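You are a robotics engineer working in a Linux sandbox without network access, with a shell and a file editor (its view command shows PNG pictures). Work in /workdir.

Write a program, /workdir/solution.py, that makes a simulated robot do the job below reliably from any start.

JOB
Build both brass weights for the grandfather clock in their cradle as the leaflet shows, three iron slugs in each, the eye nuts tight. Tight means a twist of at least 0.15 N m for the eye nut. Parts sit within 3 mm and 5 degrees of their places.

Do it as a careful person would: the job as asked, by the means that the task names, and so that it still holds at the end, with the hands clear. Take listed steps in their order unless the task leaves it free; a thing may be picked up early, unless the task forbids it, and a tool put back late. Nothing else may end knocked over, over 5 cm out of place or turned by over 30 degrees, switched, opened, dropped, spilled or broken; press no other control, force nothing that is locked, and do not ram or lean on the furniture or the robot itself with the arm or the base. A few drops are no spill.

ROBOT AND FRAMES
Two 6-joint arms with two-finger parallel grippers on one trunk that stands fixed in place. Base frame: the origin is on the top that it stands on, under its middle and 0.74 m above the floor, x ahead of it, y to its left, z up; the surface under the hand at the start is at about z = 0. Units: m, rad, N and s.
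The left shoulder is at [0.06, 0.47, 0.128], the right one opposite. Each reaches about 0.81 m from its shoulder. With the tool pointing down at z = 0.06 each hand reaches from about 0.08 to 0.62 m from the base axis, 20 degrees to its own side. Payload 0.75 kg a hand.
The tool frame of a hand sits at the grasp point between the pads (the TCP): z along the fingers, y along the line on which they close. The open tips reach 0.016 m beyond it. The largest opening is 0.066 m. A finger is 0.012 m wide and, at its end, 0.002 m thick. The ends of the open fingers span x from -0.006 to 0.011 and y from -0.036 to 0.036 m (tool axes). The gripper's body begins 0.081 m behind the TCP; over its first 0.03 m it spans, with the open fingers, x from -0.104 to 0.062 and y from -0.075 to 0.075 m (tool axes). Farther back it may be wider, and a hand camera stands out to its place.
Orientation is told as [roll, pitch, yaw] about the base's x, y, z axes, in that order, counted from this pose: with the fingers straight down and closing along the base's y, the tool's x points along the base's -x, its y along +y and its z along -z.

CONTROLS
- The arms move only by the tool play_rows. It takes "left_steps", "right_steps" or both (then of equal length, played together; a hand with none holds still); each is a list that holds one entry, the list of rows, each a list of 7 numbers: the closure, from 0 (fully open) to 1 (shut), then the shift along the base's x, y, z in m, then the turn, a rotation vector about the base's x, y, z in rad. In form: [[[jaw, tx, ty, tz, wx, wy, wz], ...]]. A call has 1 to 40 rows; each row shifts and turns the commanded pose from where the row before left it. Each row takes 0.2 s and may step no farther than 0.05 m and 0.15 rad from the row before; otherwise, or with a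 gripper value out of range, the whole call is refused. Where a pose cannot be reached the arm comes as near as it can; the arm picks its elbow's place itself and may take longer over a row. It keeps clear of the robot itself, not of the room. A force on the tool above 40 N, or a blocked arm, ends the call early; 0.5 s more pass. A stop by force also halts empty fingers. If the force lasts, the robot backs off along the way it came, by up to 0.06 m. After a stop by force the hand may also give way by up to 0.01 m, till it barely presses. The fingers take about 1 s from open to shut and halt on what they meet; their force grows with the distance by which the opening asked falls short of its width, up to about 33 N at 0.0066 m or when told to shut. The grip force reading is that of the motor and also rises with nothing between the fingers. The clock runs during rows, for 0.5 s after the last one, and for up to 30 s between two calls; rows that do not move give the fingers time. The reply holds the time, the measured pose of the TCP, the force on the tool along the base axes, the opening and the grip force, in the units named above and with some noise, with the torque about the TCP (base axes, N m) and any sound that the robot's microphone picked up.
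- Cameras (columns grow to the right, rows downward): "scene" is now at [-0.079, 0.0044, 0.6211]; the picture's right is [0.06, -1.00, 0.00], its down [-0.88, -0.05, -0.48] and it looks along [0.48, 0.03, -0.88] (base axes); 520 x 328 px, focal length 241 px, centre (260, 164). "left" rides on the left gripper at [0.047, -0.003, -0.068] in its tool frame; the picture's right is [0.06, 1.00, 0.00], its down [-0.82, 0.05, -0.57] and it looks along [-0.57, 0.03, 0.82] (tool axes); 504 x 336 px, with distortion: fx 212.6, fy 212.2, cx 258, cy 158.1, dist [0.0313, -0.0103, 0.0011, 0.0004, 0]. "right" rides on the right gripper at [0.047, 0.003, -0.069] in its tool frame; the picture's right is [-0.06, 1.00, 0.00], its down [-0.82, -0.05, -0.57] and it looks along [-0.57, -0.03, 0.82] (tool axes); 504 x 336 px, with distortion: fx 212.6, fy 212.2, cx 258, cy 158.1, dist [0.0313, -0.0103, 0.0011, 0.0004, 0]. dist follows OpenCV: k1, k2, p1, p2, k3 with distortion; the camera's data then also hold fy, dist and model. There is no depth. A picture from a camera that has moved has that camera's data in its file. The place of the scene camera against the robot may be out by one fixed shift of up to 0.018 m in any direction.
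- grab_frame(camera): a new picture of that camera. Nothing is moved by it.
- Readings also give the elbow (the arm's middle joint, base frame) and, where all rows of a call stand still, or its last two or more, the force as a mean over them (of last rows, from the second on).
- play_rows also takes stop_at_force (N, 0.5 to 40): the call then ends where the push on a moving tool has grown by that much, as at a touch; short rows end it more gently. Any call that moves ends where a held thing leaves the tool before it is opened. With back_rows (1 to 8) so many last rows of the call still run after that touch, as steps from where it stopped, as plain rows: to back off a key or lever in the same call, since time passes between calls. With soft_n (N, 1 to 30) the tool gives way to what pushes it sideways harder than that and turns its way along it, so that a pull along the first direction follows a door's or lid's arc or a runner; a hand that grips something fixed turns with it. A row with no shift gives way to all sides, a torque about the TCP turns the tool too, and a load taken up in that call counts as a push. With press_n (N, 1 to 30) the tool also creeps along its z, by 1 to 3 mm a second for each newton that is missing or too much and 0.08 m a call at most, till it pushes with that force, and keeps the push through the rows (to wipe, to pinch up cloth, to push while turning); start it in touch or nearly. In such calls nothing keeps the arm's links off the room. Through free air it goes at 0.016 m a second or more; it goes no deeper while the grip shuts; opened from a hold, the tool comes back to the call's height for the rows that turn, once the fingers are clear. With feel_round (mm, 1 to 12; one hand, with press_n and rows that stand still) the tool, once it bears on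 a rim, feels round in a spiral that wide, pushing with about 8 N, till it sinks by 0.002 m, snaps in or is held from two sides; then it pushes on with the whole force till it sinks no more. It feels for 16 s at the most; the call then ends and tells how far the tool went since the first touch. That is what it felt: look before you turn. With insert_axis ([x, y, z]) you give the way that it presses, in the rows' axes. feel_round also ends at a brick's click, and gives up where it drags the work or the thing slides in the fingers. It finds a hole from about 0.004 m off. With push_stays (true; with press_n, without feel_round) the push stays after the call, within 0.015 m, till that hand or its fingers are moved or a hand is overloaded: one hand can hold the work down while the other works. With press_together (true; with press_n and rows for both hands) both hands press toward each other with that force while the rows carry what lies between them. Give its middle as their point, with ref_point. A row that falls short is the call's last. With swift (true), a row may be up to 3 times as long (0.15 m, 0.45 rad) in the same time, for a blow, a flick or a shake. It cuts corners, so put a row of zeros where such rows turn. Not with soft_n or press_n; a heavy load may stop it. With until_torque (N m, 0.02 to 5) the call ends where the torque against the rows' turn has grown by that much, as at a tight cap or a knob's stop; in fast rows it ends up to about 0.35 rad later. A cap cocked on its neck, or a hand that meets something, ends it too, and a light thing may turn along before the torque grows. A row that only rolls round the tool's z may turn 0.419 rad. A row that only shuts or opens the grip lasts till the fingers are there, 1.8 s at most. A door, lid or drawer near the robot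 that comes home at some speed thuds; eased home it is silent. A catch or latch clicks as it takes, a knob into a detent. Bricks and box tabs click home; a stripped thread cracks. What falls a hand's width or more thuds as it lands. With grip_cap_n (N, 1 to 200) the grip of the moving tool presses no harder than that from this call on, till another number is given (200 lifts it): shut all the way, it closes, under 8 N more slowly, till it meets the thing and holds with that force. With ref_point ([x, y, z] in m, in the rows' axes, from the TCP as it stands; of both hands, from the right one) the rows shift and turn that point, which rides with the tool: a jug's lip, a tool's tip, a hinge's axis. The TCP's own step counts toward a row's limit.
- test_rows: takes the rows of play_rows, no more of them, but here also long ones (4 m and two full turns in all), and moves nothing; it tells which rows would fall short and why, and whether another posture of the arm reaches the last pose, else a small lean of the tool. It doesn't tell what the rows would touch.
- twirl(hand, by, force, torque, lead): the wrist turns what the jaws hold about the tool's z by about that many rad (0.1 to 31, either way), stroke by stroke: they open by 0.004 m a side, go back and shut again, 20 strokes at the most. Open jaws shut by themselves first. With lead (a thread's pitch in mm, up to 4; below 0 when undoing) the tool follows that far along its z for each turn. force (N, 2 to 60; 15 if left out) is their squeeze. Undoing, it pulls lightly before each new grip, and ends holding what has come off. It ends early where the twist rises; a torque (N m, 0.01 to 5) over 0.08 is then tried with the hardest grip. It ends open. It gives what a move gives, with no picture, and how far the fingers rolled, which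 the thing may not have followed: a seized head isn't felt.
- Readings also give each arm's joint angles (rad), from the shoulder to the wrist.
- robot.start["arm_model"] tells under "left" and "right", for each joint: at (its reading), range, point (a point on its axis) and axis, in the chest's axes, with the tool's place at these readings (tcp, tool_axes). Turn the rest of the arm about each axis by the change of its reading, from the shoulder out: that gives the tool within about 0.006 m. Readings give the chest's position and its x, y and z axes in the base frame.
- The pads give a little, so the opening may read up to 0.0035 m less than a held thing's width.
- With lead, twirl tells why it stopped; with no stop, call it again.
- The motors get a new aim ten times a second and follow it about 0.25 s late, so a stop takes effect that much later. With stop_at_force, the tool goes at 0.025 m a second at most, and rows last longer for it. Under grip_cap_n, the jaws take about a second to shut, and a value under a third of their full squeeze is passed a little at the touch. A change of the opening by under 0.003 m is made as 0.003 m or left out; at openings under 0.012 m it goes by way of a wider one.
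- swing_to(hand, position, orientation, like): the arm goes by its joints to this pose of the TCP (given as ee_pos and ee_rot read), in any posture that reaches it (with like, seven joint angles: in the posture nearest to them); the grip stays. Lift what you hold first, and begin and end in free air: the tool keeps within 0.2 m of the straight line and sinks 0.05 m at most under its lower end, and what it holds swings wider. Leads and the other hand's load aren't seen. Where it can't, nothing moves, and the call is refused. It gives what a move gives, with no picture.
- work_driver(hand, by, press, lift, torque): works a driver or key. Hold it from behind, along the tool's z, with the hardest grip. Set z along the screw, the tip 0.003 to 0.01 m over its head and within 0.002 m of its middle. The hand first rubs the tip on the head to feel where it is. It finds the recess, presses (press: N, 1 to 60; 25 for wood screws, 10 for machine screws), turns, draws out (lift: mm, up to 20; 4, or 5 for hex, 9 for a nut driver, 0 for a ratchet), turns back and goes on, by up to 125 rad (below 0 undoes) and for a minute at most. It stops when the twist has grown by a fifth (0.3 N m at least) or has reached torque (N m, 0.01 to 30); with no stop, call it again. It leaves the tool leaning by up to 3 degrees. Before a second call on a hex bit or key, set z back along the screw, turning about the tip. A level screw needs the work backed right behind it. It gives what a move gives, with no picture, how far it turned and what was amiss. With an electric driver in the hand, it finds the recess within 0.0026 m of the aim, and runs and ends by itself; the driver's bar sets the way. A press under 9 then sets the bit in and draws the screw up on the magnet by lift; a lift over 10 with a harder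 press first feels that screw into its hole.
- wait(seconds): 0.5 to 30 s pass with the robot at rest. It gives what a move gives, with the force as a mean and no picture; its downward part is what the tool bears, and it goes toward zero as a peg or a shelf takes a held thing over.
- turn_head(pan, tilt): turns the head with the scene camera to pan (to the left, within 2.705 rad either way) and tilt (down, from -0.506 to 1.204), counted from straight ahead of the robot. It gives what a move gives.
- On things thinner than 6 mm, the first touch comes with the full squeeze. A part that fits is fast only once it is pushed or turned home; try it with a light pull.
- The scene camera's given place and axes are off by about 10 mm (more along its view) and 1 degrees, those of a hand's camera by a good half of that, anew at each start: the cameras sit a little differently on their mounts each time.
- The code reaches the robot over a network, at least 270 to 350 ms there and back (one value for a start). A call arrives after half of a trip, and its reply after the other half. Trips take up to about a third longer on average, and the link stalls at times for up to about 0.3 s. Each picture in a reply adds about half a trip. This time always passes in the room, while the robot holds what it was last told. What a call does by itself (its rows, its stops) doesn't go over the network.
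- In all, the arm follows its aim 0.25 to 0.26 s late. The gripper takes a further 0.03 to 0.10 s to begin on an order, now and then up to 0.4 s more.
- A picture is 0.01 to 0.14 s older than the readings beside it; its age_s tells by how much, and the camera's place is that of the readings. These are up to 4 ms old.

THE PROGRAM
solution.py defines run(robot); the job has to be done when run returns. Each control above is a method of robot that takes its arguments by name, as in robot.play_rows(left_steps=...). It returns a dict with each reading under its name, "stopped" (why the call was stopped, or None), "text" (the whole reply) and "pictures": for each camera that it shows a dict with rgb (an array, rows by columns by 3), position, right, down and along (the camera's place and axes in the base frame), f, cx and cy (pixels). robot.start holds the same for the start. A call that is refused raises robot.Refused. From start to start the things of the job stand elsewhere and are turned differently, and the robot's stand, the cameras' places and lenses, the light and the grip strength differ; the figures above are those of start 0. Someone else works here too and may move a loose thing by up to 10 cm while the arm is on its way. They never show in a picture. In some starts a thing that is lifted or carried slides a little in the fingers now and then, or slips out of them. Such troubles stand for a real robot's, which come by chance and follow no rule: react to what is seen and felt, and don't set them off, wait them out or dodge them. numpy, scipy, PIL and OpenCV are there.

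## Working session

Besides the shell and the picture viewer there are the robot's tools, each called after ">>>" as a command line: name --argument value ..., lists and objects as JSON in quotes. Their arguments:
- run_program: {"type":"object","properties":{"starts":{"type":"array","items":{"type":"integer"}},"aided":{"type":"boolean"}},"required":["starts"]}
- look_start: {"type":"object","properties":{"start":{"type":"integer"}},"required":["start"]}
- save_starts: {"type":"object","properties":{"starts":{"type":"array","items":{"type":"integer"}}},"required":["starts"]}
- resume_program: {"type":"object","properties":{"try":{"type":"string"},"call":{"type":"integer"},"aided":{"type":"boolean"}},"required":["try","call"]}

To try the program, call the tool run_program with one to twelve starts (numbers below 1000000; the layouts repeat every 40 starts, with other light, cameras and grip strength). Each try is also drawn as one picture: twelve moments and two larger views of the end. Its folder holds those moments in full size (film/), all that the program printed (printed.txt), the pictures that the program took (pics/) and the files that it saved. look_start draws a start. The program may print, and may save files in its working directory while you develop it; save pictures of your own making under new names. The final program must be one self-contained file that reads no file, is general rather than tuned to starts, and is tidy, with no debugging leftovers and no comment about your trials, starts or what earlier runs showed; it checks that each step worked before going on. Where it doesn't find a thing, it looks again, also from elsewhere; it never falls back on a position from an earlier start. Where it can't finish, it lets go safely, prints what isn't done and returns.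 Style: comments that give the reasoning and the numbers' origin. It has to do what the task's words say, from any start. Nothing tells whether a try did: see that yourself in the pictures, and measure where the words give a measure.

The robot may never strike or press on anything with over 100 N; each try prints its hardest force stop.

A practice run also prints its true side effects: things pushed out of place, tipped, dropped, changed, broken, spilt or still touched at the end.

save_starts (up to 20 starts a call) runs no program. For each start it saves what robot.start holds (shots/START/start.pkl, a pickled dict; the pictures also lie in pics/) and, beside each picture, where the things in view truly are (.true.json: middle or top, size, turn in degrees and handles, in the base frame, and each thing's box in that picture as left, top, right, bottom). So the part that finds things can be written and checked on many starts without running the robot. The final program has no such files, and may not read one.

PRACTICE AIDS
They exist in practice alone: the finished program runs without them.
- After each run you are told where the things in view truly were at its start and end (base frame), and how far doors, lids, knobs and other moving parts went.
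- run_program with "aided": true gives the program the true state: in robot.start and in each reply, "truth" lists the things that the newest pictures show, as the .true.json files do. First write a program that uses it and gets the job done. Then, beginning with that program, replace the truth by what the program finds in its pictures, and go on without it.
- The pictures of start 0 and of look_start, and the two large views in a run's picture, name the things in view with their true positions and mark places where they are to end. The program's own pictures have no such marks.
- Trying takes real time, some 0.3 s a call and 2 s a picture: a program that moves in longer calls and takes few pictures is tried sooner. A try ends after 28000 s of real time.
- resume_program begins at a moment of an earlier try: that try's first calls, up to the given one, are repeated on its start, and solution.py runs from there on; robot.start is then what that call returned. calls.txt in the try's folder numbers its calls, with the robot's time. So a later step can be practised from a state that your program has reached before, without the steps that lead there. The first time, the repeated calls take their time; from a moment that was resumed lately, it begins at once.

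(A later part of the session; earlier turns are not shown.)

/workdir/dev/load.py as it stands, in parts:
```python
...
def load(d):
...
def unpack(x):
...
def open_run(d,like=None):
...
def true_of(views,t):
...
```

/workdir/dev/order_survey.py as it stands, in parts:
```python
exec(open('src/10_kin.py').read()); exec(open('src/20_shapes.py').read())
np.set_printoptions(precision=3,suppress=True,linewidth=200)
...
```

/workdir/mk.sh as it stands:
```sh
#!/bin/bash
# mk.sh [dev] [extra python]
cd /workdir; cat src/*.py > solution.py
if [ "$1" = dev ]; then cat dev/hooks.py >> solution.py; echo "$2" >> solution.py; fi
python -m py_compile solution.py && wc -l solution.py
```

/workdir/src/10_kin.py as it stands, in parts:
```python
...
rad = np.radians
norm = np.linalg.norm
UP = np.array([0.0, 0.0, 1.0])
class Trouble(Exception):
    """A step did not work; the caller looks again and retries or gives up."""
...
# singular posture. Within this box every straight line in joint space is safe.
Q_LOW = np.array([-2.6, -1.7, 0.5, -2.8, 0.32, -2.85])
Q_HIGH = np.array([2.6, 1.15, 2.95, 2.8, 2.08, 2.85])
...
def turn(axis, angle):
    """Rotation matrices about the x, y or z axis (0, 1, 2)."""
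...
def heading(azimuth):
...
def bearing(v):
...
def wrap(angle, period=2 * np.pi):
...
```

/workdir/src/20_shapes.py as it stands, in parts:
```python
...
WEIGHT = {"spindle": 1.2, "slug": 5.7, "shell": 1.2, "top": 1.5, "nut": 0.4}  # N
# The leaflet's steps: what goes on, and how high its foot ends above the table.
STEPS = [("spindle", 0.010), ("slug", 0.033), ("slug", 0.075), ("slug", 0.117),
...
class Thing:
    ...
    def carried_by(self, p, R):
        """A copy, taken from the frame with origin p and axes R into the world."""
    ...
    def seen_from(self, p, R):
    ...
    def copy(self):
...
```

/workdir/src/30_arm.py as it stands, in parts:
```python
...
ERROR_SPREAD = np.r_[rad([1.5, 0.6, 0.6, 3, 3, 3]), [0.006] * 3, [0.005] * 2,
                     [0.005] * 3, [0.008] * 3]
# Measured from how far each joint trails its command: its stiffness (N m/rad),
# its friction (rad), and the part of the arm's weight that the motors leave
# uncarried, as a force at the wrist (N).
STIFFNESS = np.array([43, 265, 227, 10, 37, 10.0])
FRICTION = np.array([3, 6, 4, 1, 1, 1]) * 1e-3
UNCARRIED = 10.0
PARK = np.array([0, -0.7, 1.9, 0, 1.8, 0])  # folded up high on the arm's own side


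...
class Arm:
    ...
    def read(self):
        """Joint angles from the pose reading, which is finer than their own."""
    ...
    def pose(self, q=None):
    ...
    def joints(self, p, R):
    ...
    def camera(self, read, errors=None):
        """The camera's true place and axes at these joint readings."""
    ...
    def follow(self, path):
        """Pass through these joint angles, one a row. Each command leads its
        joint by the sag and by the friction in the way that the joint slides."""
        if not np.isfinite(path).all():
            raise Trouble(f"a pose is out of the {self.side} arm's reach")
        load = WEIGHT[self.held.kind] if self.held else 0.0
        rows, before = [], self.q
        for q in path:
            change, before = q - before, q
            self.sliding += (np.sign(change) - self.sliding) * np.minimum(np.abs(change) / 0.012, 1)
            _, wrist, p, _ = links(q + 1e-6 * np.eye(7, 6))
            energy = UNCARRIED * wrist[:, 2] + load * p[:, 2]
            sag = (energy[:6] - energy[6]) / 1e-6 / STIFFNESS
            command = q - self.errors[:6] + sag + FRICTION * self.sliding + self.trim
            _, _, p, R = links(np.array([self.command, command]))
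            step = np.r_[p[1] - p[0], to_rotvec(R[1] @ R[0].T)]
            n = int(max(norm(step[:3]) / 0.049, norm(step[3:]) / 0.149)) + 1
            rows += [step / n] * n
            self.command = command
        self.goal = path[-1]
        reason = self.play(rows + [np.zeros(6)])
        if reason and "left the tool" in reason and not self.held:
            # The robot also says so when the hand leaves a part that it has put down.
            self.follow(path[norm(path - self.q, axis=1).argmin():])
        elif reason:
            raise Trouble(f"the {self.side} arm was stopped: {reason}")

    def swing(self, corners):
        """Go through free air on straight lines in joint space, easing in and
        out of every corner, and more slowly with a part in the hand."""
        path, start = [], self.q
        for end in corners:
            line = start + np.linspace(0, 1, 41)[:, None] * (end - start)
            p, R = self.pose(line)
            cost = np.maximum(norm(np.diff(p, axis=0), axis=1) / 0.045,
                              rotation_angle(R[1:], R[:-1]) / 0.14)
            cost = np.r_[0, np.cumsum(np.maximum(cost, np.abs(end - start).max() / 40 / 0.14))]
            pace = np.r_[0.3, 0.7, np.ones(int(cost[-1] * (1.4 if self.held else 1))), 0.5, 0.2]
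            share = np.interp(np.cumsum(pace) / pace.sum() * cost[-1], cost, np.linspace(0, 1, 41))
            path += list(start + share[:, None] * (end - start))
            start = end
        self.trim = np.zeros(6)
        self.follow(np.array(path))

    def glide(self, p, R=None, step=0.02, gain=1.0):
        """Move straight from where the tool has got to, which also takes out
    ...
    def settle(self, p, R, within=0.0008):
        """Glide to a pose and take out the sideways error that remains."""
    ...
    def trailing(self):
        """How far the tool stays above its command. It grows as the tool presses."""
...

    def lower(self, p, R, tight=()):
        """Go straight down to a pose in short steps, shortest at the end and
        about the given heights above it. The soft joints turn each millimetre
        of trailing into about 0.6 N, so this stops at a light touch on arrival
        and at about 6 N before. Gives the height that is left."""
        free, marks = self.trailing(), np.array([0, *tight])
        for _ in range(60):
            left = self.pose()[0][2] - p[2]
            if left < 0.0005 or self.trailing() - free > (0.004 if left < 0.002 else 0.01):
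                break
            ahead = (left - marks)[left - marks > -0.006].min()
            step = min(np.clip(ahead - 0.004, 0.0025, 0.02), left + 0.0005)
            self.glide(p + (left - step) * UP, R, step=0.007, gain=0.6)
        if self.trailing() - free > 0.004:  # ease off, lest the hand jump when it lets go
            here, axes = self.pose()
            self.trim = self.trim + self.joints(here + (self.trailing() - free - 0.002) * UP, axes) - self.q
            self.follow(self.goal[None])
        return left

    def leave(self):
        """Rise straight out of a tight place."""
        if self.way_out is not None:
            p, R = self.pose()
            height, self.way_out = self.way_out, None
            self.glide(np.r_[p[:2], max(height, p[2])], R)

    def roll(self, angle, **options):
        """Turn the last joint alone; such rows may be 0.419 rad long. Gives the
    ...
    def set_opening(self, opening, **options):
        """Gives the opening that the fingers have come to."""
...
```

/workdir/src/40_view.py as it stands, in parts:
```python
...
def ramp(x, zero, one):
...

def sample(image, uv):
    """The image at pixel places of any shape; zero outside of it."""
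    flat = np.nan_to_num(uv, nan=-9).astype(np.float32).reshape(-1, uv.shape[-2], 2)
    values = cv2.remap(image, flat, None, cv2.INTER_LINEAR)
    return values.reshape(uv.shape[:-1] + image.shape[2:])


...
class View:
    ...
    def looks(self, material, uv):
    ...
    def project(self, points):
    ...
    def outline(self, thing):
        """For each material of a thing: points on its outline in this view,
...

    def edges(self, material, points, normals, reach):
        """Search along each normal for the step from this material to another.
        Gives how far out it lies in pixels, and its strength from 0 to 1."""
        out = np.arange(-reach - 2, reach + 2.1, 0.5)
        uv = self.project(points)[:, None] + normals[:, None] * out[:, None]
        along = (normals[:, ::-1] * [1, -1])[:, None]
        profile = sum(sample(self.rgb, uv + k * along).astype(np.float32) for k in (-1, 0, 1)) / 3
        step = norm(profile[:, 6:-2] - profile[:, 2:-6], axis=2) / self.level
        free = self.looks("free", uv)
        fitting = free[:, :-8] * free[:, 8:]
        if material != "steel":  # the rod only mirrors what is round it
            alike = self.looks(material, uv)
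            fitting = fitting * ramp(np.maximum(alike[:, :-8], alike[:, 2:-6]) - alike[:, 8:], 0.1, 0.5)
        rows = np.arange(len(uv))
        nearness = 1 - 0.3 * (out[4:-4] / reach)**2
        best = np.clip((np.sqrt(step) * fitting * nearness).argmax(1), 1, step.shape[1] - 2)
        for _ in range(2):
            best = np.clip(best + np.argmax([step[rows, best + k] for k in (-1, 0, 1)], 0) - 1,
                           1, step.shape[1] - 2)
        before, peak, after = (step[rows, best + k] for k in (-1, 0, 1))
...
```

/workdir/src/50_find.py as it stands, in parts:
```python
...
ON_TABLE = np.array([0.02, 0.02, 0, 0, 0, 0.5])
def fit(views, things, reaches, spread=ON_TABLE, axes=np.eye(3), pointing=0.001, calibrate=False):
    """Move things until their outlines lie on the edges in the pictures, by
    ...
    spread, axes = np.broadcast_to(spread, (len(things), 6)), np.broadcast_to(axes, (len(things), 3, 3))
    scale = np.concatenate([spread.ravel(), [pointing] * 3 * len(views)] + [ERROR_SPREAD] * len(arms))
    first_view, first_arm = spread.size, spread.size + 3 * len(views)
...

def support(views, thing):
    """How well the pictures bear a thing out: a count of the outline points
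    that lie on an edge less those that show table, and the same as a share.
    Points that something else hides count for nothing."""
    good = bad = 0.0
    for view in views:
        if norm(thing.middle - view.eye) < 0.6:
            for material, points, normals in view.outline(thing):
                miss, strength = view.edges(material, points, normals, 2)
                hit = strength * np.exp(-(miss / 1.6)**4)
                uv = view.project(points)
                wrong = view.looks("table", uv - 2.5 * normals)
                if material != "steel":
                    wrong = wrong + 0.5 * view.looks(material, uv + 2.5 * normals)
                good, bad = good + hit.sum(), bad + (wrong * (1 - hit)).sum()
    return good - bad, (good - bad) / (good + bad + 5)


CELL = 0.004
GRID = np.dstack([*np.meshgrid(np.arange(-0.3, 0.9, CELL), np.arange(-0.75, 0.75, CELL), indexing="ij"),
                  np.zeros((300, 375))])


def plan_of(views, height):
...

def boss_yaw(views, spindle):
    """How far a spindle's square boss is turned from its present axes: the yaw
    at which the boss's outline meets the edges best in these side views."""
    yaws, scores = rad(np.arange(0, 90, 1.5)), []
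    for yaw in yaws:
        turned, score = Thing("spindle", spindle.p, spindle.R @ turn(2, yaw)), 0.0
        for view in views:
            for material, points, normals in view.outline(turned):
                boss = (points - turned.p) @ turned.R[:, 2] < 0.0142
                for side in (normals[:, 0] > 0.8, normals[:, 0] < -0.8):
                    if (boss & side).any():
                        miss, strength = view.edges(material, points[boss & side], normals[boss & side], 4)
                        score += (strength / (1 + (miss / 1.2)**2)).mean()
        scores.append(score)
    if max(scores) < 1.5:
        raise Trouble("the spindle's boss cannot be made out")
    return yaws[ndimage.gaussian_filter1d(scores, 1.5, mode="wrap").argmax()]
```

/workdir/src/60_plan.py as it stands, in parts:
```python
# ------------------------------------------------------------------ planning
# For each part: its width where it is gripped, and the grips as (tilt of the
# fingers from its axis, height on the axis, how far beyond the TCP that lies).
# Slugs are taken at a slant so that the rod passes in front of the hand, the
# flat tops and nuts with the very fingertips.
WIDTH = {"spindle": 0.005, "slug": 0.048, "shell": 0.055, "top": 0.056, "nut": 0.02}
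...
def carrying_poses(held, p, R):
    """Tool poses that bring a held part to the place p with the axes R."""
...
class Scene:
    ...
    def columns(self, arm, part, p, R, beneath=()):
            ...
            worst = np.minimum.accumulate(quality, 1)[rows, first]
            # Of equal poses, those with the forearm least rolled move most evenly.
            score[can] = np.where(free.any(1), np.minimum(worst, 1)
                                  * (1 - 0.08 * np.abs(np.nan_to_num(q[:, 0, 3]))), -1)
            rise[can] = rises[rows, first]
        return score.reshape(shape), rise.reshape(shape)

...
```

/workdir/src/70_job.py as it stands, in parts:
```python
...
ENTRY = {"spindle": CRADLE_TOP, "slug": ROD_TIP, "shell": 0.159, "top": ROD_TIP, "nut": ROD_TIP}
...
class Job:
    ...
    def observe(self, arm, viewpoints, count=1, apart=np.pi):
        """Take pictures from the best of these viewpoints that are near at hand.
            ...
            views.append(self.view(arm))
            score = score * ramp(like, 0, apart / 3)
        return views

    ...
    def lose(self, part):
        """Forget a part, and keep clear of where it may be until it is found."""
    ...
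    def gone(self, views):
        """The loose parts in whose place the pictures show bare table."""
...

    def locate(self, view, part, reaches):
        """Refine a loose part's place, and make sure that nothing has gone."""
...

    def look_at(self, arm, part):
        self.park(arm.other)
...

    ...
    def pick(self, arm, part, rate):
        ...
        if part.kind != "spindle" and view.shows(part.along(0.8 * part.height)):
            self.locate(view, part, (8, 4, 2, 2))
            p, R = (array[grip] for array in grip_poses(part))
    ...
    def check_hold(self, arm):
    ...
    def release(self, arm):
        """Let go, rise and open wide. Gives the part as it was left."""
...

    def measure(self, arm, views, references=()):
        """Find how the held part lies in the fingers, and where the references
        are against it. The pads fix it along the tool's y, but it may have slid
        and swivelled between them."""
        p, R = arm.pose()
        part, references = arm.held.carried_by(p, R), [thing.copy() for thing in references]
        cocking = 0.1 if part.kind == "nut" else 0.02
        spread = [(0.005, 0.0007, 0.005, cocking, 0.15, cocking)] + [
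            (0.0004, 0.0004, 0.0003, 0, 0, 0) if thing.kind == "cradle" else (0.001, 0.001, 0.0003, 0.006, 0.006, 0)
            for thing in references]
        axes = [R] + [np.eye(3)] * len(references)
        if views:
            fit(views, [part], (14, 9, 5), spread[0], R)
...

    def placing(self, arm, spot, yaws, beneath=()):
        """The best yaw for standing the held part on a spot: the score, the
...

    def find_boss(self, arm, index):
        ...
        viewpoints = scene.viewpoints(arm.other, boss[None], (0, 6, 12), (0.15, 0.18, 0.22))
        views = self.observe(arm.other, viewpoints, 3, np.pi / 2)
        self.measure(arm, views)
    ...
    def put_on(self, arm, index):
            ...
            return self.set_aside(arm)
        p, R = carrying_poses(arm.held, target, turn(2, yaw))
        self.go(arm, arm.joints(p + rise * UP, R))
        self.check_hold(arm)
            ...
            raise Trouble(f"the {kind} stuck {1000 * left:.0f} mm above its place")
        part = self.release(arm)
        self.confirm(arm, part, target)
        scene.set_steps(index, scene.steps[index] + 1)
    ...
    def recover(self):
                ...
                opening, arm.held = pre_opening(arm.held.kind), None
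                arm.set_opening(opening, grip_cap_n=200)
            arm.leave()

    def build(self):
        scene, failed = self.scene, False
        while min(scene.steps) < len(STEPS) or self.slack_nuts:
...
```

View /workdir/pics/dbg.png

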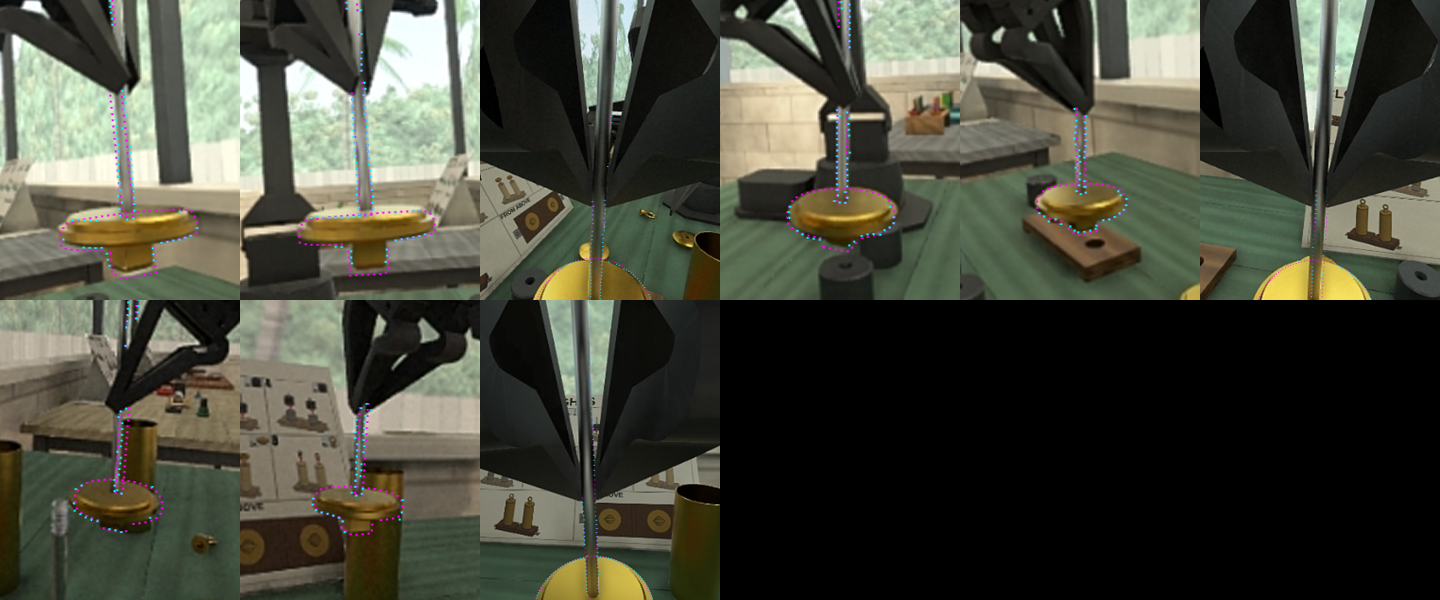

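```bash
cd /workdir; cp -r src bak/src_b; cat > /tmp/e.py <<'E'
import re
def sub(f,a,b):
    s=open('/workdir/src/'+f).read(); assert s.count(a)==1,(f,a,s.count(a)); open('/workdir/src/'+f,'w').write(s.replace(a,b))
def between(f,a,b,new):
    s=open('/workdir/src/'+f).read(); i=s.index(a); j=s.index(b,i) if b else len(s); open('/workdir/src/'+f,'w').write(s[:i]+new+s[j:])
E
cat > /tmp/e1.py <<'E'
exec(open('/tmp/e.py').read())
between('30_arm.py','# Measured from how far each joint trails','PARK =','''# Measured from how far each joint trails its command: its stiffness (N m/rad),
# its friction (rad, and as a share of its sag), and the part of the arm's weight
# that the motors leave uncarried, as forces at the wrist and at the TCP (N).
STIFFNESS = np.array([43, 172, 270, 65, 70, 10.0])
FRICTION = np.array([4, 2, 4, 1.5, 1.5, 3]) * 1e-3
LOADED_FRICTION = np.array([0, 0.47, 0.2, 0.1, 0.1, 0])
UNCARRIED = 4.2, 2.0
''')
sub('30_arm.py','energy = UNCARRIED * wrist[:, 2] + load * p[:, 2]','energy = UNCARRIED[0] * wrist[:, 2] + (UNCARRIED[1] + load) * p[:, 2]')
sub('30_arm.py','''            command = q - self.errors[:6] + sag + FRICTION * self.sliding + self.trim
''','''            friction = (FRICTION + LOADED_FRICTION * np.abs(sag)) * self.sliding
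            command = q - self.errors[:6] + sag + friction + self.trim
''')
sub('30_arm.py','''        self.trim = np.zeros(6)
        self.follow(np.array(path))
''','''        fading, self.trim = np.outer(np.linspace(1, 0, len(path)), self.trim), np.zeros(6)
        self.follow(path + fading)
''')
between('30_arm.py','    def lower(self','    def leave(self','''    def lower(self, p, R, tight=()):
        """Go straight down to a pose in short steps, shortest at the end and
        about the given heights above it. The soft joints turn each millimetre
        of trailing into about 0.6 N, so this stops at a light touch on arrival
        and at about 7 N before. Friction makes the tool trail too, so the count
        begins anew while it still gets on. Gives the height that is left."""
        marks, reached = np.array([0, *tight]), self.pose()[0][2] - p[2]
        first = free = self.trailing()
        for _ in range(60):
            left = self.pose()[0][2] - p[2]
            pressing = self.trailing() - free
            if left < 0.0005 or pressing > (0.005 if left < 0.002 else 0.012) or self.trailing() - first > 0.025:
                break
            if left < reached - 0.0015:
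                reached, free = left, min(self.trailing(), free + 0.005)
            ahead = (left - marks)[left - marks > -0.006].min()
            step = min(np.clip(ahead - 0.005, 0.0025, 0.02), left + 0.0005)
            self.glide(p + (left - step) * UP, R, step=0.007, gain=0.6)
        if pressing > 0.004:  # ease off, lest the hand jump when it lets go
            here, axes = self.pose()
            self.trim = self.trim + self.joints(here + (pressing - 0.002) * UP, axes) - self.q
            self.follow(self.goal[None])
        return left

''')
sub('10_kin.py','Q_LOW = np.array([-2.6, -1.7, 0.5,','Q_LOW = np.array([-2.6, -1.7, 0.55,')
sub('60_plan.py','''            # Of equal poses, those with the forearm least rolled move most evenly.
            score[can] = np.where(free.any(1), np.minimum(worst, 1)
                                  * (1 - 0.08 * np.abs(np.nan_to_num(q[:, 0, 3]))), -1)
''','''            # The arm moves most evenly with its elbow bent and its forearm little rolled.
            q = np.nan_to_num(q)
            even = 1 - 0.08 * np.abs(q[:, 0, 3]) - 0.4 * ramp(q[rows, first, 2], 1.2, 0.6)
            score[can] = np.where(free.any(1), np.minimum(worst, 1) * even, -1)
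''')
between('40_view.py','    def edges(self','        rows = np.arange(len(uv))','''    def pixels(self, length, points):
        """How long something at these points appears in the picture."""
        return length * self.focal[0] / ((points - self.eye) @ self.axes[:, 2])

    def steps(self, uv, normals):
        """The change of colour over two pixels, along lines of pixel places half
        a pixel apart. The result lacks four places at each end."""
        along = (normals[:, ::-1] * [1, -1])[:, None]
        profile = sum(sample(self.rgb, uv + k * along).astype(np.float32) for k in (-1, 0, 1)) / 3
        return norm(profile[:, 6:-2] - profile[:, 2:-6], axis=2) / self.level

    def edges(self, material, points, normals, reach):
        """Search along each normal for the step from this material to another.
        Gives how far out it lies in pixels, and its strength from 0 to 1."""
        out = np.arange(-reach - 2, reach + 2.1, 0.5)
        uv = self.project(points)[:, None] + normals[:, None] * out[:, None]
        step = self.steps(uv, normals)
        if material == "steel":  # the rod only mirrors the room, but its two edges come as a pair
            across = self.pixels(WIDTH["spindle"], points)[:, None] * normals
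            step, fitting = np.sqrt(step * self.steps(uv - across[:, None], normals)), 1.0
        else:  # high things stand against a room of all colours, so any step may be their edge
            alike = self.looks(material, uv)
            fitting = np.maximum(ramp(np.maximum(alike[:, :-8], alike[:, 2:-6]) - alike[:, 8:], 0.1, 0.5),
                                 0.4 * aloft(points)[:, None])
        free = self.looks("free", uv)
        fitting = fitting * free[:, :-8] * free[:, 8:]
''')
sub('40_view.py','''def sample(image, uv):''','''def aloft(points):
    return ramp(points[:, 2], 0.05, 0.07)


def sample(image, uv):''')
between('50_find.py','def support(views','CELL = 0.004','''def support(views, thing):
    """How well the pictures bear a thing out: a count of the outline points
    that lie on an edge less those that speak against it, and the same as a
    share. Points that something else hides count for nothing on the table, and
    a little against a thing that is aloft, where no table can show instead."""
    good = bad = 0.0
    for view in views:
        if norm(thing.middle - view.eye) < 0.6:
            for material, points, normals in view.outline(thing):
                miss, strength = view.edges(material, points, normals, 2)
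                hit = strength * np.exp(-(miss / 1.6)**4)
                uv, high = view.project(points), aloft(points)
                # The outer 0.006 m of a slug's flank mirror the table.
                depth = np.maximum(view.pixels(0.006 * (material == "iron"), points), 2.5)
                wrong = view.looks("table", uv - depth[:, None] * normals)
                if material != "steel":
                    wrong = wrong + 0.5 * (1 - high) * view.looks(material, uv + 2.5 * normals)
                wrong = np.maximum(wrong, 0.3 * high * (hit < 0.1))
                good, bad = good + hit.sum(), bad + (wrong * (1 - hit)).sum()
    return good - bad, (good - bad) / (good + bad + 5)


''')
between('50_find.py','def boss_yaw',None,'''def boss_yaw(views, spindle):
    """How far a spindle's square boss is turned from its present axes: the yaw
    at which its upright corners best account for the steps in these side views."""
    yaws, across = rad(np.arange(0, 90)), np.arange(-0.013, 0.0131, 0.0002)
    scores = np.zeros(len(yaws))
    for view in views:
        eye = (view.eye - spindle.p) @ spindle.R
        side = heading(bearing(eye) + np.pi / 2)
        grid = across[:, None] * side + np.linspace(0.002, 0.009, 8)[:, None, None] * UP
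        strip = sample(view.rgb, view.project(spindle.p + grid @ spindle.R.T)).astype(np.float32)
        step = np.sqrt(norm(ndimage.gaussian_filter1d(strip.mean(0), 2, axis=0, order=1), axis=1))
        faces = heading(yaws[:, None] + np.arange(4) * np.pi / 2)
        corners = 0.007 * (faces + np.roll(faces, 1, 1))
        facing = faces @ eye > 0.007
        places = corners @ side / (1 - corners @ eye / (eye @ eye))
        places[~(facing | np.roll(facing, 1, 1))] = 1
        # The spindle may appear up to a millimetre beside its place in each view.
        shifts = np.arange(-0.0012, 0.0013, 0.0002)
        miss = np.abs(across - places[..., None, None] - shifts[:, None]).min(1)
        match = np.exp(-(miss / 0.0005)**2) @ (step / step.mean() - 1)
        scores += (match - (shifts / 0.001)**2).max(1)
    return yaws[ndimage.gaussian_filter1d(scores, 1.5, mode="wrap").argmax()]
''')
s=open('/workdir/src/60_plan.py').read(); line=[l for l in s.split('\n') if l.startswith('WIDTH =')][0]
sub('60_plan.py',line+'\n',''); sub('20_shapes.py','# The leaflet\'s steps:',line+'  # where it is gripped\n# The leaflet\'s steps:')
sub('60_plan.py','''# For each part: its width where it is gripped, and the grips as (tilt of the
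# fingers from its axis, height on the axis, how far beyond the TCP that lies).
''','''# The grips on each part, as (tilt of the fingers from its axis, height on the
# axis, how far beyond the TCP that lies).
''')
between('70_job.py','    def measure(self','    def placing(self','''    def measure(self, arm, views, references=()):
        """Find how the held part lies in the fingers, and where the references
        are against it."""
        p, R = arm.pose()
        views = views + [self.view(arm)]
        share, part, references = fit_held(views, arm.held, p, R, references)
        if share < 0.3:
            raise Trouble(f"the {part.kind} in the hand cannot be made out")
        arm.held = part.seen_from(p, R)
        return references

''')
sub('50_find.py','def boss_yaw','''def fit_held(views, held, p, R, references):
    """Fit a part in a hand at the pose (p, R) together with things that stand
    near it; the last view is from that hand. The pads fix the part along the
    tool's y, but it may have slid and swivelled between them, so the fit starts
    from several guesses. Gives the share of its support, the part and the things."""
    cocking = 0.1 if held.kind == "nut" else 0.02
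    spread = [(0.004, 0.0007, 0.004, cocking, 0.08, cocking)]
    spread += [(0.0012, 0.0012, 0.0008, 0, 0, 0) if thing.kind == "cradle"
               else (0.0012, 0.0012, 0.0008, 0.006, 0.006, 0) for thing in references]
    axes = [R] + [np.eye(3)] * len(references)
    pointing = np.array([0.005] * (len(views) - 1) + [0.0015])

    def attempt(slide, swivel):
        part = held.carried_by(p, R @ turn(1, rad(swivel)))
        part.p = part.p - slide * UP
        things = [part] + [thing.copy() for thing in references]
        for view in views:
            view.eye, view.axes = view.arm.camera(view.read)
        fit(views, things, (7, 5, 4, 3, 2, 2), spread, axes, pointing)
        return *support(views, part), part, things[1:]

    guesses = [(slide, swivel) for slide in (0, 0.005, 0.01) for swivel in (0, -5, 5, -12, 12, -20, 20)]
    counts = [attempt(*guess)[0] for guess in guesses]
    return attempt(*guesses[np.argmax(np.array(counts) >= max(counts) - 0.05 * abs(max(counts)))])[1:]


def boss_yaw''')
sub('50_find.py','[pointing] * 3 * len(views)] + [ERROR_SPREAD] * len(arms))','np.repeat(np.broadcast_to(pointing, len(views)), 3)]\n                           + [ERROR_SPREAD] * len(arms))')
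E
python /tmp/e1.py; cat > dev/ev_held.py <<'E'
exec(open('dev/load.py').read())
for d in sys.argv[1:]:
    L=open_run(d); E=L['events']
    for i,e in enumerate(E):
        if e[0]=='before':
            m=[x for x in E[i+1:] if x[0]=='measure'][0]; V=L['views'](m[1]); t0=time.time(); before=unpack(e[2]); p,R=e[3]; refs=[unpack(x) for x in e[4]]
            sh,t,rf=fit_held(V,before.seen_from(p,R),p,R,refs); x=true_of(V,t); old=unpack(m[2])
            s='%s %s %d sh %.2f err %s old %s tilt %.1f old %.1f true %s refs %s'%(d[-2:],t.kind,m[1][0][0],sh,(1000*(t.middle-x['centre'])).round(1),(1000*(old.middle-x['centre'])).round(1),np.degrees(np.arccos(min(1,t.R[2,2]))),np.degrees(np.arccos(min(1,old.R[2,2]))),x['tilt'],[(1000*(a.along(a.height)-b.along(a.height)))[:2].round(1).tolist() for a,b in zip(rf,refs)]) if x else '%s %.2f'%(t.kind,sh)
            if not refs and t.kind=='spindle' and x:
                y=boss_yaw(V[:-1],t); s+=' BOSS %.1f'%np.degrees(wrap(bearing((t.R@turn(2,y))[:,0])-rad(x['yaw']),np.pi/2))
            print(s,'%.1fs'%(time.time()-t0))
E
OMP_NUM_THREADS=1 python dev/ev_held.py 027_start81 027_start83 027_start87 027_start90 | awk '{$1=$1};1'
```

```text
81 spindle 26 sh 0.90 err [-2.5 -1.3 -0.7] old [-2. -0.9 -0.7] tilt 0.9 old 0.9 true 0 refs [] BOSS -0.0 1.9s
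81 spindle 30 sh 0.91 err [-1.7 -0.8 0.5] old [-1.5 -2.3 -0.9] tilt 0.5 old 1.4 true 1 refs [[-1.1, 0.6]] 1.9s
81 spindle 37 sh 0.94 err [-0.9 -1. 0.4] old [-0.8 -0.6 0.4] tilt 0.5 old 0.3 true 0 refs [] BOSS -2.6 2.4s
81 spindle 41 sh 0.95 err [-1.6 -0.8 -0.1] old [-1.5 -0.1 -0. ] tilt 0.4 old 0.2 true 0 refs [[-0.8, -0.8]] 2.4s
81 slug 48 sh 0.90 err [-1.4 -0.2 0.7] old [-1.3 -0.2 0.6] tilt 4.1 old 3.8 true 4 refs [[0.1, 0.1], [0.5, -0.3]] 1.6s
81 slug 54 sh 0.82 err [-1.8 -0.2 0.3] old [-1.8 -0.3 0.2] tilt 3.1 old 3.2 true 3 refs [[0.0, -0.3], [-0.3, -0.3]] 1.8s
81 slug 56 sh 0.79 err [-1.5 -0.5 0.9] old [-1.5 -0.5 0.9] tilt 2.4 old 2.2 true 2 refs [[0.0, -0.3], [-0.4, 0.3]] 1.7s
81 slug 58 sh 0.87 err [-1.7 -0. 0.1] old [-1.7 -0.1 0.1] tilt 3.0 old 2.9 true 3 refs [[0.1, -0.3], [-1.3, 0.1]] 1.5s
81 slug 64 sh 0.85 err [-1.6 -0.1 1.4] old [-1.6 -0.6 1.1] tilt 1.5 old 1.9 true 1 refs [[-0.3, 0.5], [0.1, 0.9]] 2.0s
81 slug 66 sh 0.89 err [-1.1 -0.7 1.1] old [-1. -0.8 0.9] tilt 3.5 old 3.9 true 5 refs [[-0.0, 0.1], [0.8, 0.5]] 1.7s
81 slug 72 sh 0.87 err [-1.2 -0.5 1.2] old [-1.8 0. 1.9] tilt 0.9 old 2.9 true 2 refs [[-0.0, -0.0], [-0.6, -0.0]] 1.6s
83 spindle 26 sh 0.89 err [2.1 1.5 0. ] old [ 1.5 2.9 -1.5] tilt 0.9 old 3.2 true 0 refs [] BOSS 1.3 2.2s
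83 spindle 30 sh 0.93 err [ 2.9 -0.7 1.3] old [ 2.9 -1.4 0.4] tilt 4.0 old 4.0 true 3 refs [[-0.1, -0.2]] 2.3s
83 spindle 33 sh 0.94 err [ 3.2 -0.2 0.6] old [ 2.9 -0.2 0.5] tilt 0.6 old 0.7 true 1 refs [[-0.2, -0.0]] 2.3s
83 spindle 36 sh 0.94 err [ 3.1 -0.3 -0.2] old [ 2.9 -0.1 -0.1] tilt 0.2 old 0.2 true 1 refs [[-0.0, -0.1]] 2.3s
83 spindle 39 sh 0.95 err [2.1 0.4 0.6] old [2.2 0.5 0.3] tilt 0.1 old 0.1 true 0 refs [[-0.2, 0.1]] 2.3s
83 spindle 51 sh 0.94 err [ 2.4 -1.3 0.6] old [ 5. -2.2 -0.3] tilt 0.5 old 3.3 true 0 refs [] BOSS -0.7 2.6s
83 spindle 55 sh 0.85 err [1.3 3.2 1.5] old [-0.2 -0.2 0.8] tilt 3.6 old 5.5 true 4 refs [[0.6, 0.7]] 2.3s
83 spindle 58 sh 0.97 err [ 2.6 -1.3 1. ] old [0.9 2.7 1.6] tilt 2.4 old 1.2 true 3 refs [[-0.4, -1.4]] 2.7s
83 spindle 61 sh 0.95 err [ 3. -1.4 0.4] old [ 3.1 -0.4 0.4] tilt 5.9 old 5.5 true 6 refs [[-0.6, -1.2]] 2.7s
87 spindle 26 sh 0.96 err [ 0.3 -2.4 1.1] old [ 0.3 -3. 0.9] tilt 0.7 old 0.6 true 0 refs [] BOSS 6.3 2.5s
87 spindle 30 sh 0.94 err [ 1.3 -1.9 0.5] old [ 1.2 -2.9 0.6] tilt 0.4 old 0.2 true 0 refs [[-0.7, 0.9]] 2.6s
87 spindle 37 sh 0.95 err [ 0.1 -3.6 0.4] old [ 0.3 -3.3 0.2] tilt 0.5 old 0.4 true 0 refs [] BOSS -0.5 2.4s
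87 spindle 41 sh 0.95 err [-1.5 -3.1 -0.4] old [-4.2 -3.6 -0.3] tilt 0.5 old 1.4 true 1 refs [[-1.4, 0.4]] 2.5s
87 spindle 44 sh 0.95 err [-0.7 -3.7 2.2] old [-0.3 -3.7 1.8] tilt 2.7 old 2.7 true 3 refs [[-0.5, -1.3]] 2.7s
87 slug 51 sh 0.92 err [ 1.9 -3.1 0.4] old [ 1.9 -3.1 0.3] tilt 3.9 old 3.7 true 4 refs [[-0.3, -0.3], [1.3, -0.2]] 1.6s
87 slug 68 sh 0.91 err [-0.2 -3.9 0.9] old [-0.1 -3.8 0.8] tilt 3.8 old 3.7 true 176 refs [[-0.0, -0.2], [0.5, 0.3]] 1.7s
87 slug 74 sh 0.90 err [ 1.1 -2.8 0.6] old [ 1.3 -3.1 0.7] tilt 17.5 old 17.6 true 18 refs [[-0.5, 0.1], [0.7, 1.3]] 2.0s
90 spindle 26 sh 0.90 err [ 1.4 2.4 -0.1] old [ 2.6 2.5 -0.3] tilt 1.0 old 0.8 true 1 refs [] BOSS -2.0 2.4s
90 spindle 30 sh 0.91 err [1.9 4. 0.7] old [2.3 3.4 0.7] tilt 1.1 old 1.0 true 1 refs [[-1.3, 0.9]] 2.3s
90 spindle 37 sh 0.94 err [2.3 2.8 0.2] old [2.5 2.9 0.2] tilt 0.6 old 0.5 true 1 refs [] BOSS -4.9 2.3s
90 spindle 41 sh 0.95 err [ 1.1 3. -0.6] old [ 1.5 3.6 -0.5] tilt 0.7 old 0.8 true 0 refs [[-1.1, -0.8]] 2.4s
90 spindle 44 sh 0.95 err [ 1.7 3.4 -0.3] old [ 1.8 3.5 -0.3] tilt 2.0 old 2.0 true 2 refs [[-0.2, -0.2]] 2.8s
90 slug 51 sh 0.80 err [2. 2.7 0.9] old [1.5 2.8 0.9] tilt 3.1 old 3.2 true 4 refs [[-0.2, -0.2], [-0.4, -0.4]] 1.7s
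90 slug 53 sh 0.80 err [ 2.8 4.3 -0.8] old [1.9 3.2 0.5] tilt 5.2 old 2.5 true 4 refs [[0.7, -0.3], [0.9, -0.1]] 1.4s
90 slug 55 sh 0.85 err [1.7 3.5 0.8] old [1.7 3.4 0.7] tilt 3.1 old 2.6 true 4 refs [[0.4, -0.1], [-0.2, 0.5]] 1.2s
90 slug 57 sh 0.81 err [1.8 2.6 0.5] old [1.7 2.6 0.5] tilt 2.9 old 2.8 true 4 refs [[-0.3, 0.1], [-0.3, 0.3]] 1.3s
```

```bash
cd /workdir; cat > /tmp/e2.py <<'E'
exec(open('/tmp/e.py').read())
between('70_job.py','''        p, R = carrying_poses(arm.held, target, turn(2, yaw))
        arm.settle(p + (ENTRY''','        part = self.release(arm)\n        self.confirm','''        # A boss that is turned by over 4 degrees stays in the socket's chamfer.
        for twist in rad([0, 5, -5, 10, -10]):
            p, R = carrying_poses(arm.held, target, turn(2, yaw + twist))
            arm.settle(p + (ENTRY[kind] + 0.012 - height) * UP, R)
            left = arm.lower(p, R, [ENTRY[kind] - height])
            self.check_hold(arm)
            if not (kind == "spindle" and 0.008 < left < 0.0125):
                break
        else:
            arm.held.yaw_known = False
        if left > (0.002 if kind == "nut" else 0.003):
            raise Trouble(f"the {kind} stuck {1000 * left:.0f} mm above its place")
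''')
sub('70_job.py','''                arm.set_opening(opening, grip_cap_n=200)
            arm.leave()
''','''                arm.set_opening(opening, grip_cap_n=200)
            if arm.way_out is None and arm.pose()[0][2] < 0.1:
                arm.way_out = arm.pose()[0][2] + 0.04
            arm.leave()
''')
sub('70_job.py','''views = self.observe(arm.other, viewpoints, 3, np.pi / 2)''','''views = self.observe(arm.other, viewpoints, 4, np.pi / 2)''')
sub('70_job.py','score = score * ramp(like, 0, apart / 3)','score = score * ramp(like, 0, apart / max(count, 3))')
E
python /tmp/e2.py; OMP_NUM_THREADS=1 python dev/ev_sup.py 0.6 027_start81 027_start90 027_start83 027_start87 2>&1 | tail -12; cat dev/ev_survey.py | head -30; OMP_NUM_THREADS=1 python dev/ev_survey.py runs/026_start41 runs/026_start42 runs/026_start43 2>&1 | cut -c1-200 | tail -12
```

```text
027_start81 locate slug 71 54 0.59 level 103.33037
027_start81 locate slug 87 13 0.28 level 88.43973
027_start81 locate slug 92 33 0.57 level 91.364876
exec(open('dev/load.py').read())
def work_errors(arms,E0,E1,G):
    rng=np.random.default_rng(0); out={}
    for s,a in arms.items():
        m=1 if s=='left' else -1; d=[]
        while len(d)<60:
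            p=np.array([rng.uniform(.15,.45),m*rng.uniform(-.15,.45),rng.choice([0.03,0.2])]); a.errors=E0[s]; q=a.joints(p,attitude(bearing(p-a.shoulder)+rng.uniform(-1,1),rad(rng.uniform(0,55))))
            if range_left(q)<0: continue
            a.errors=E1[s]; d.append(G(a.pose(q-E0[s][:6]+E1[s][:6])[0])-p)
        out[s]=np.array(d)*1000
    return out
def gauge(A,B):
    A,B=np.array(A)[:,:2],np.array(B)[:,:2]; a,b=A.mean(0),B.mean(0); H=(A-a).T@(B-b); R=turn(2,np.arctan2(H[0,1]-H[1,0],H[0,0]+H[1,1]))
    return lambda p:R@(p-np.r_[a,0])+np.r_[b,0]
if __name__=='__main__':
  for d in sys.argv[1:]:
    L,arms=load(d); V=views_of(L,arms,len(SURVEY)*2 if 'SURVEY' in globals() and '026' not in d else 24); t0=time.process_time()
    sc=align_landmarks(V,list(arms.values())); F=find_fixtures(V); t1=time.process_time(); P=find_parts(V,F); t2=time.process_time(); n0=len(P)
    calibrate(V,F,P); t3=time.process_time(); F=find_fixtures(V); P=find_parts(V,F); calibrate(V,F,P)
    E1={s:a.errors.copy() for s,a in arms.items()}; sup=[round(float(support(V,p)[1]),2) for p in P]
    T=[true_thing(t) for t in truths(L['pics'][:len(V)])]
    pairs=[(min(T,key=lambda t:norm(t.middle-p.middle)),p) for p in P+F[1:]]
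    G=gauge(*zip(*[(p.middle,t.middle) for t,p in pairs if t.kind==p.kind and t.kind in('slug','shell','top')]))
    true_calibration(L,arms,V,False); E0={s:a.errors.copy() for s,a in arms.items()}; W=work_errors(arms,E0,E1,G)
    print(d,'lm %.2f t %.1f %.1f %.1f'%(sc,t1-t0,t2-t1,t3-t2),'n',n0,len(P),'of',sum(t.kind in WEIGHT for t in T),'minsup',min(sup),'gauge',(G(F[0].p)-F[0].p).round(4),{s[0]:(w.mean(0).round(1).tolist(),w.std(0).round(1).tolist()) for s,w in W.items()})
    for (t,p),su in zip(pairs,sup+[0,0]):
        e=(G(p.middle)-t.middle)*1000; ang=np.degrees(np.arccos(np.clip(t.R[:,2]@p.R[:,2] if t.kind in WEIGHT else abs(t.R[:,0]@p.R[:,0]),-1,1)))
        if t.kind!=p.kind or norm(e)>1.5 or ang>4: print('     ',p.kind,t.kind,p.p.round(3),e.round(1),ang.round(1),su)
    for t in T:
        if not any(t is a for a,_ in pairs): print('      MISSED',t.kind,t.p)
runs/026_start41 lm 0.95 t 1.8 16.1 0.9 n 14 14 of 14 minsup 0.82 gauge [ 0.0022 -0.0002  0.    ] {'l': ([-0.4, 0.2, 0.6], [0.2, 0.1, 0.1]), 'r': ([-0.1, -0.4, 0.1], [0.1, 0.1, 0.1])}
      leaflet leaflet [ 0.624 -0.058  0.   ] [ 7.2 -0.6  0. ] 0.0 0
runs/026_start42 lm 0.95 t 1.7 15.5 0.8 n 14 14 of 14 minsup 0.75 gauge [0.0019 0.0033 0.    ] {'l': ([0.1, 0.2, 0.7], [0.1, 0.1, 0.4]), 'r': ([0.2, -0.5, 0.4], [0.2, 0.1, 0.2])}
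      spindle spindle [0.19  0.489 0.004] [-0.3 -0.9  1.2] 0.2 0.97
      nut nut [ 0.201 -0.38   0.011] [-1.1 -2.5  0.6] 1.4 0.95
      leaflet leaflet [0.624 0.018 0.   ] [1.9 0.6 0. ] 0.0 0
runs/026_start43 lm 0.94 t 1.7 10.9 0.8 n 14 14 of 14 minsup 0.85 gauge [-0.0026 -0.0008  0.    ] {'l': ([0.4, 0.4, 1.1], [0.3, 0.3, 0.7]), 'r': ([0.2, -0.4, -0.7], [0.1, 0.1, 0.3])}
      leaflet leaflet [ 0.476 -0.066  0.   ] [3.4 1.1 0. ] 1.0 0
```

```bash
cd /workdir; cat > /tmp/e3.py <<'E'
exec(open('/tmp/e.py').read())
between('70_job.py','    def locate(self','    def look_at(self','''    def locate(self, view, part, reaches, least=0.5):
        """Refine a loose part's place, and make sure that nothing has gone. The
        part counts as gone if its share of support is under 'least'."""
        seen = part.copy()
        round_part = part.upright and part.kind != "nut"
        fit([view], [seen], reaches, ON_TABLE * [1, 1, 1, 1, 1, not round_part], pointing=0.0003)
        share = support([view], seen)[1]
        if share >= 0.5:
            part.p, part.R = seen.p, seen.R
        lost = [other for other in self.gone([view]) if other is not part] + [part] * int(share < least)
        for thing in lost:
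            self.lose(thing)
        if lost:
            raise Trouble(f"a {lost[0].kind} is not where it was")

''')
sub('70_job.py','self.locate(view, part, (8, 4, 2, 2))','self.locate(view, part, (8, 4, 2, 2), least=0)')
E
python /tmp/e3.py; ./mk.sh dev "MOST_SETBACKS = 4"
```

```text
1991 solution.py
```

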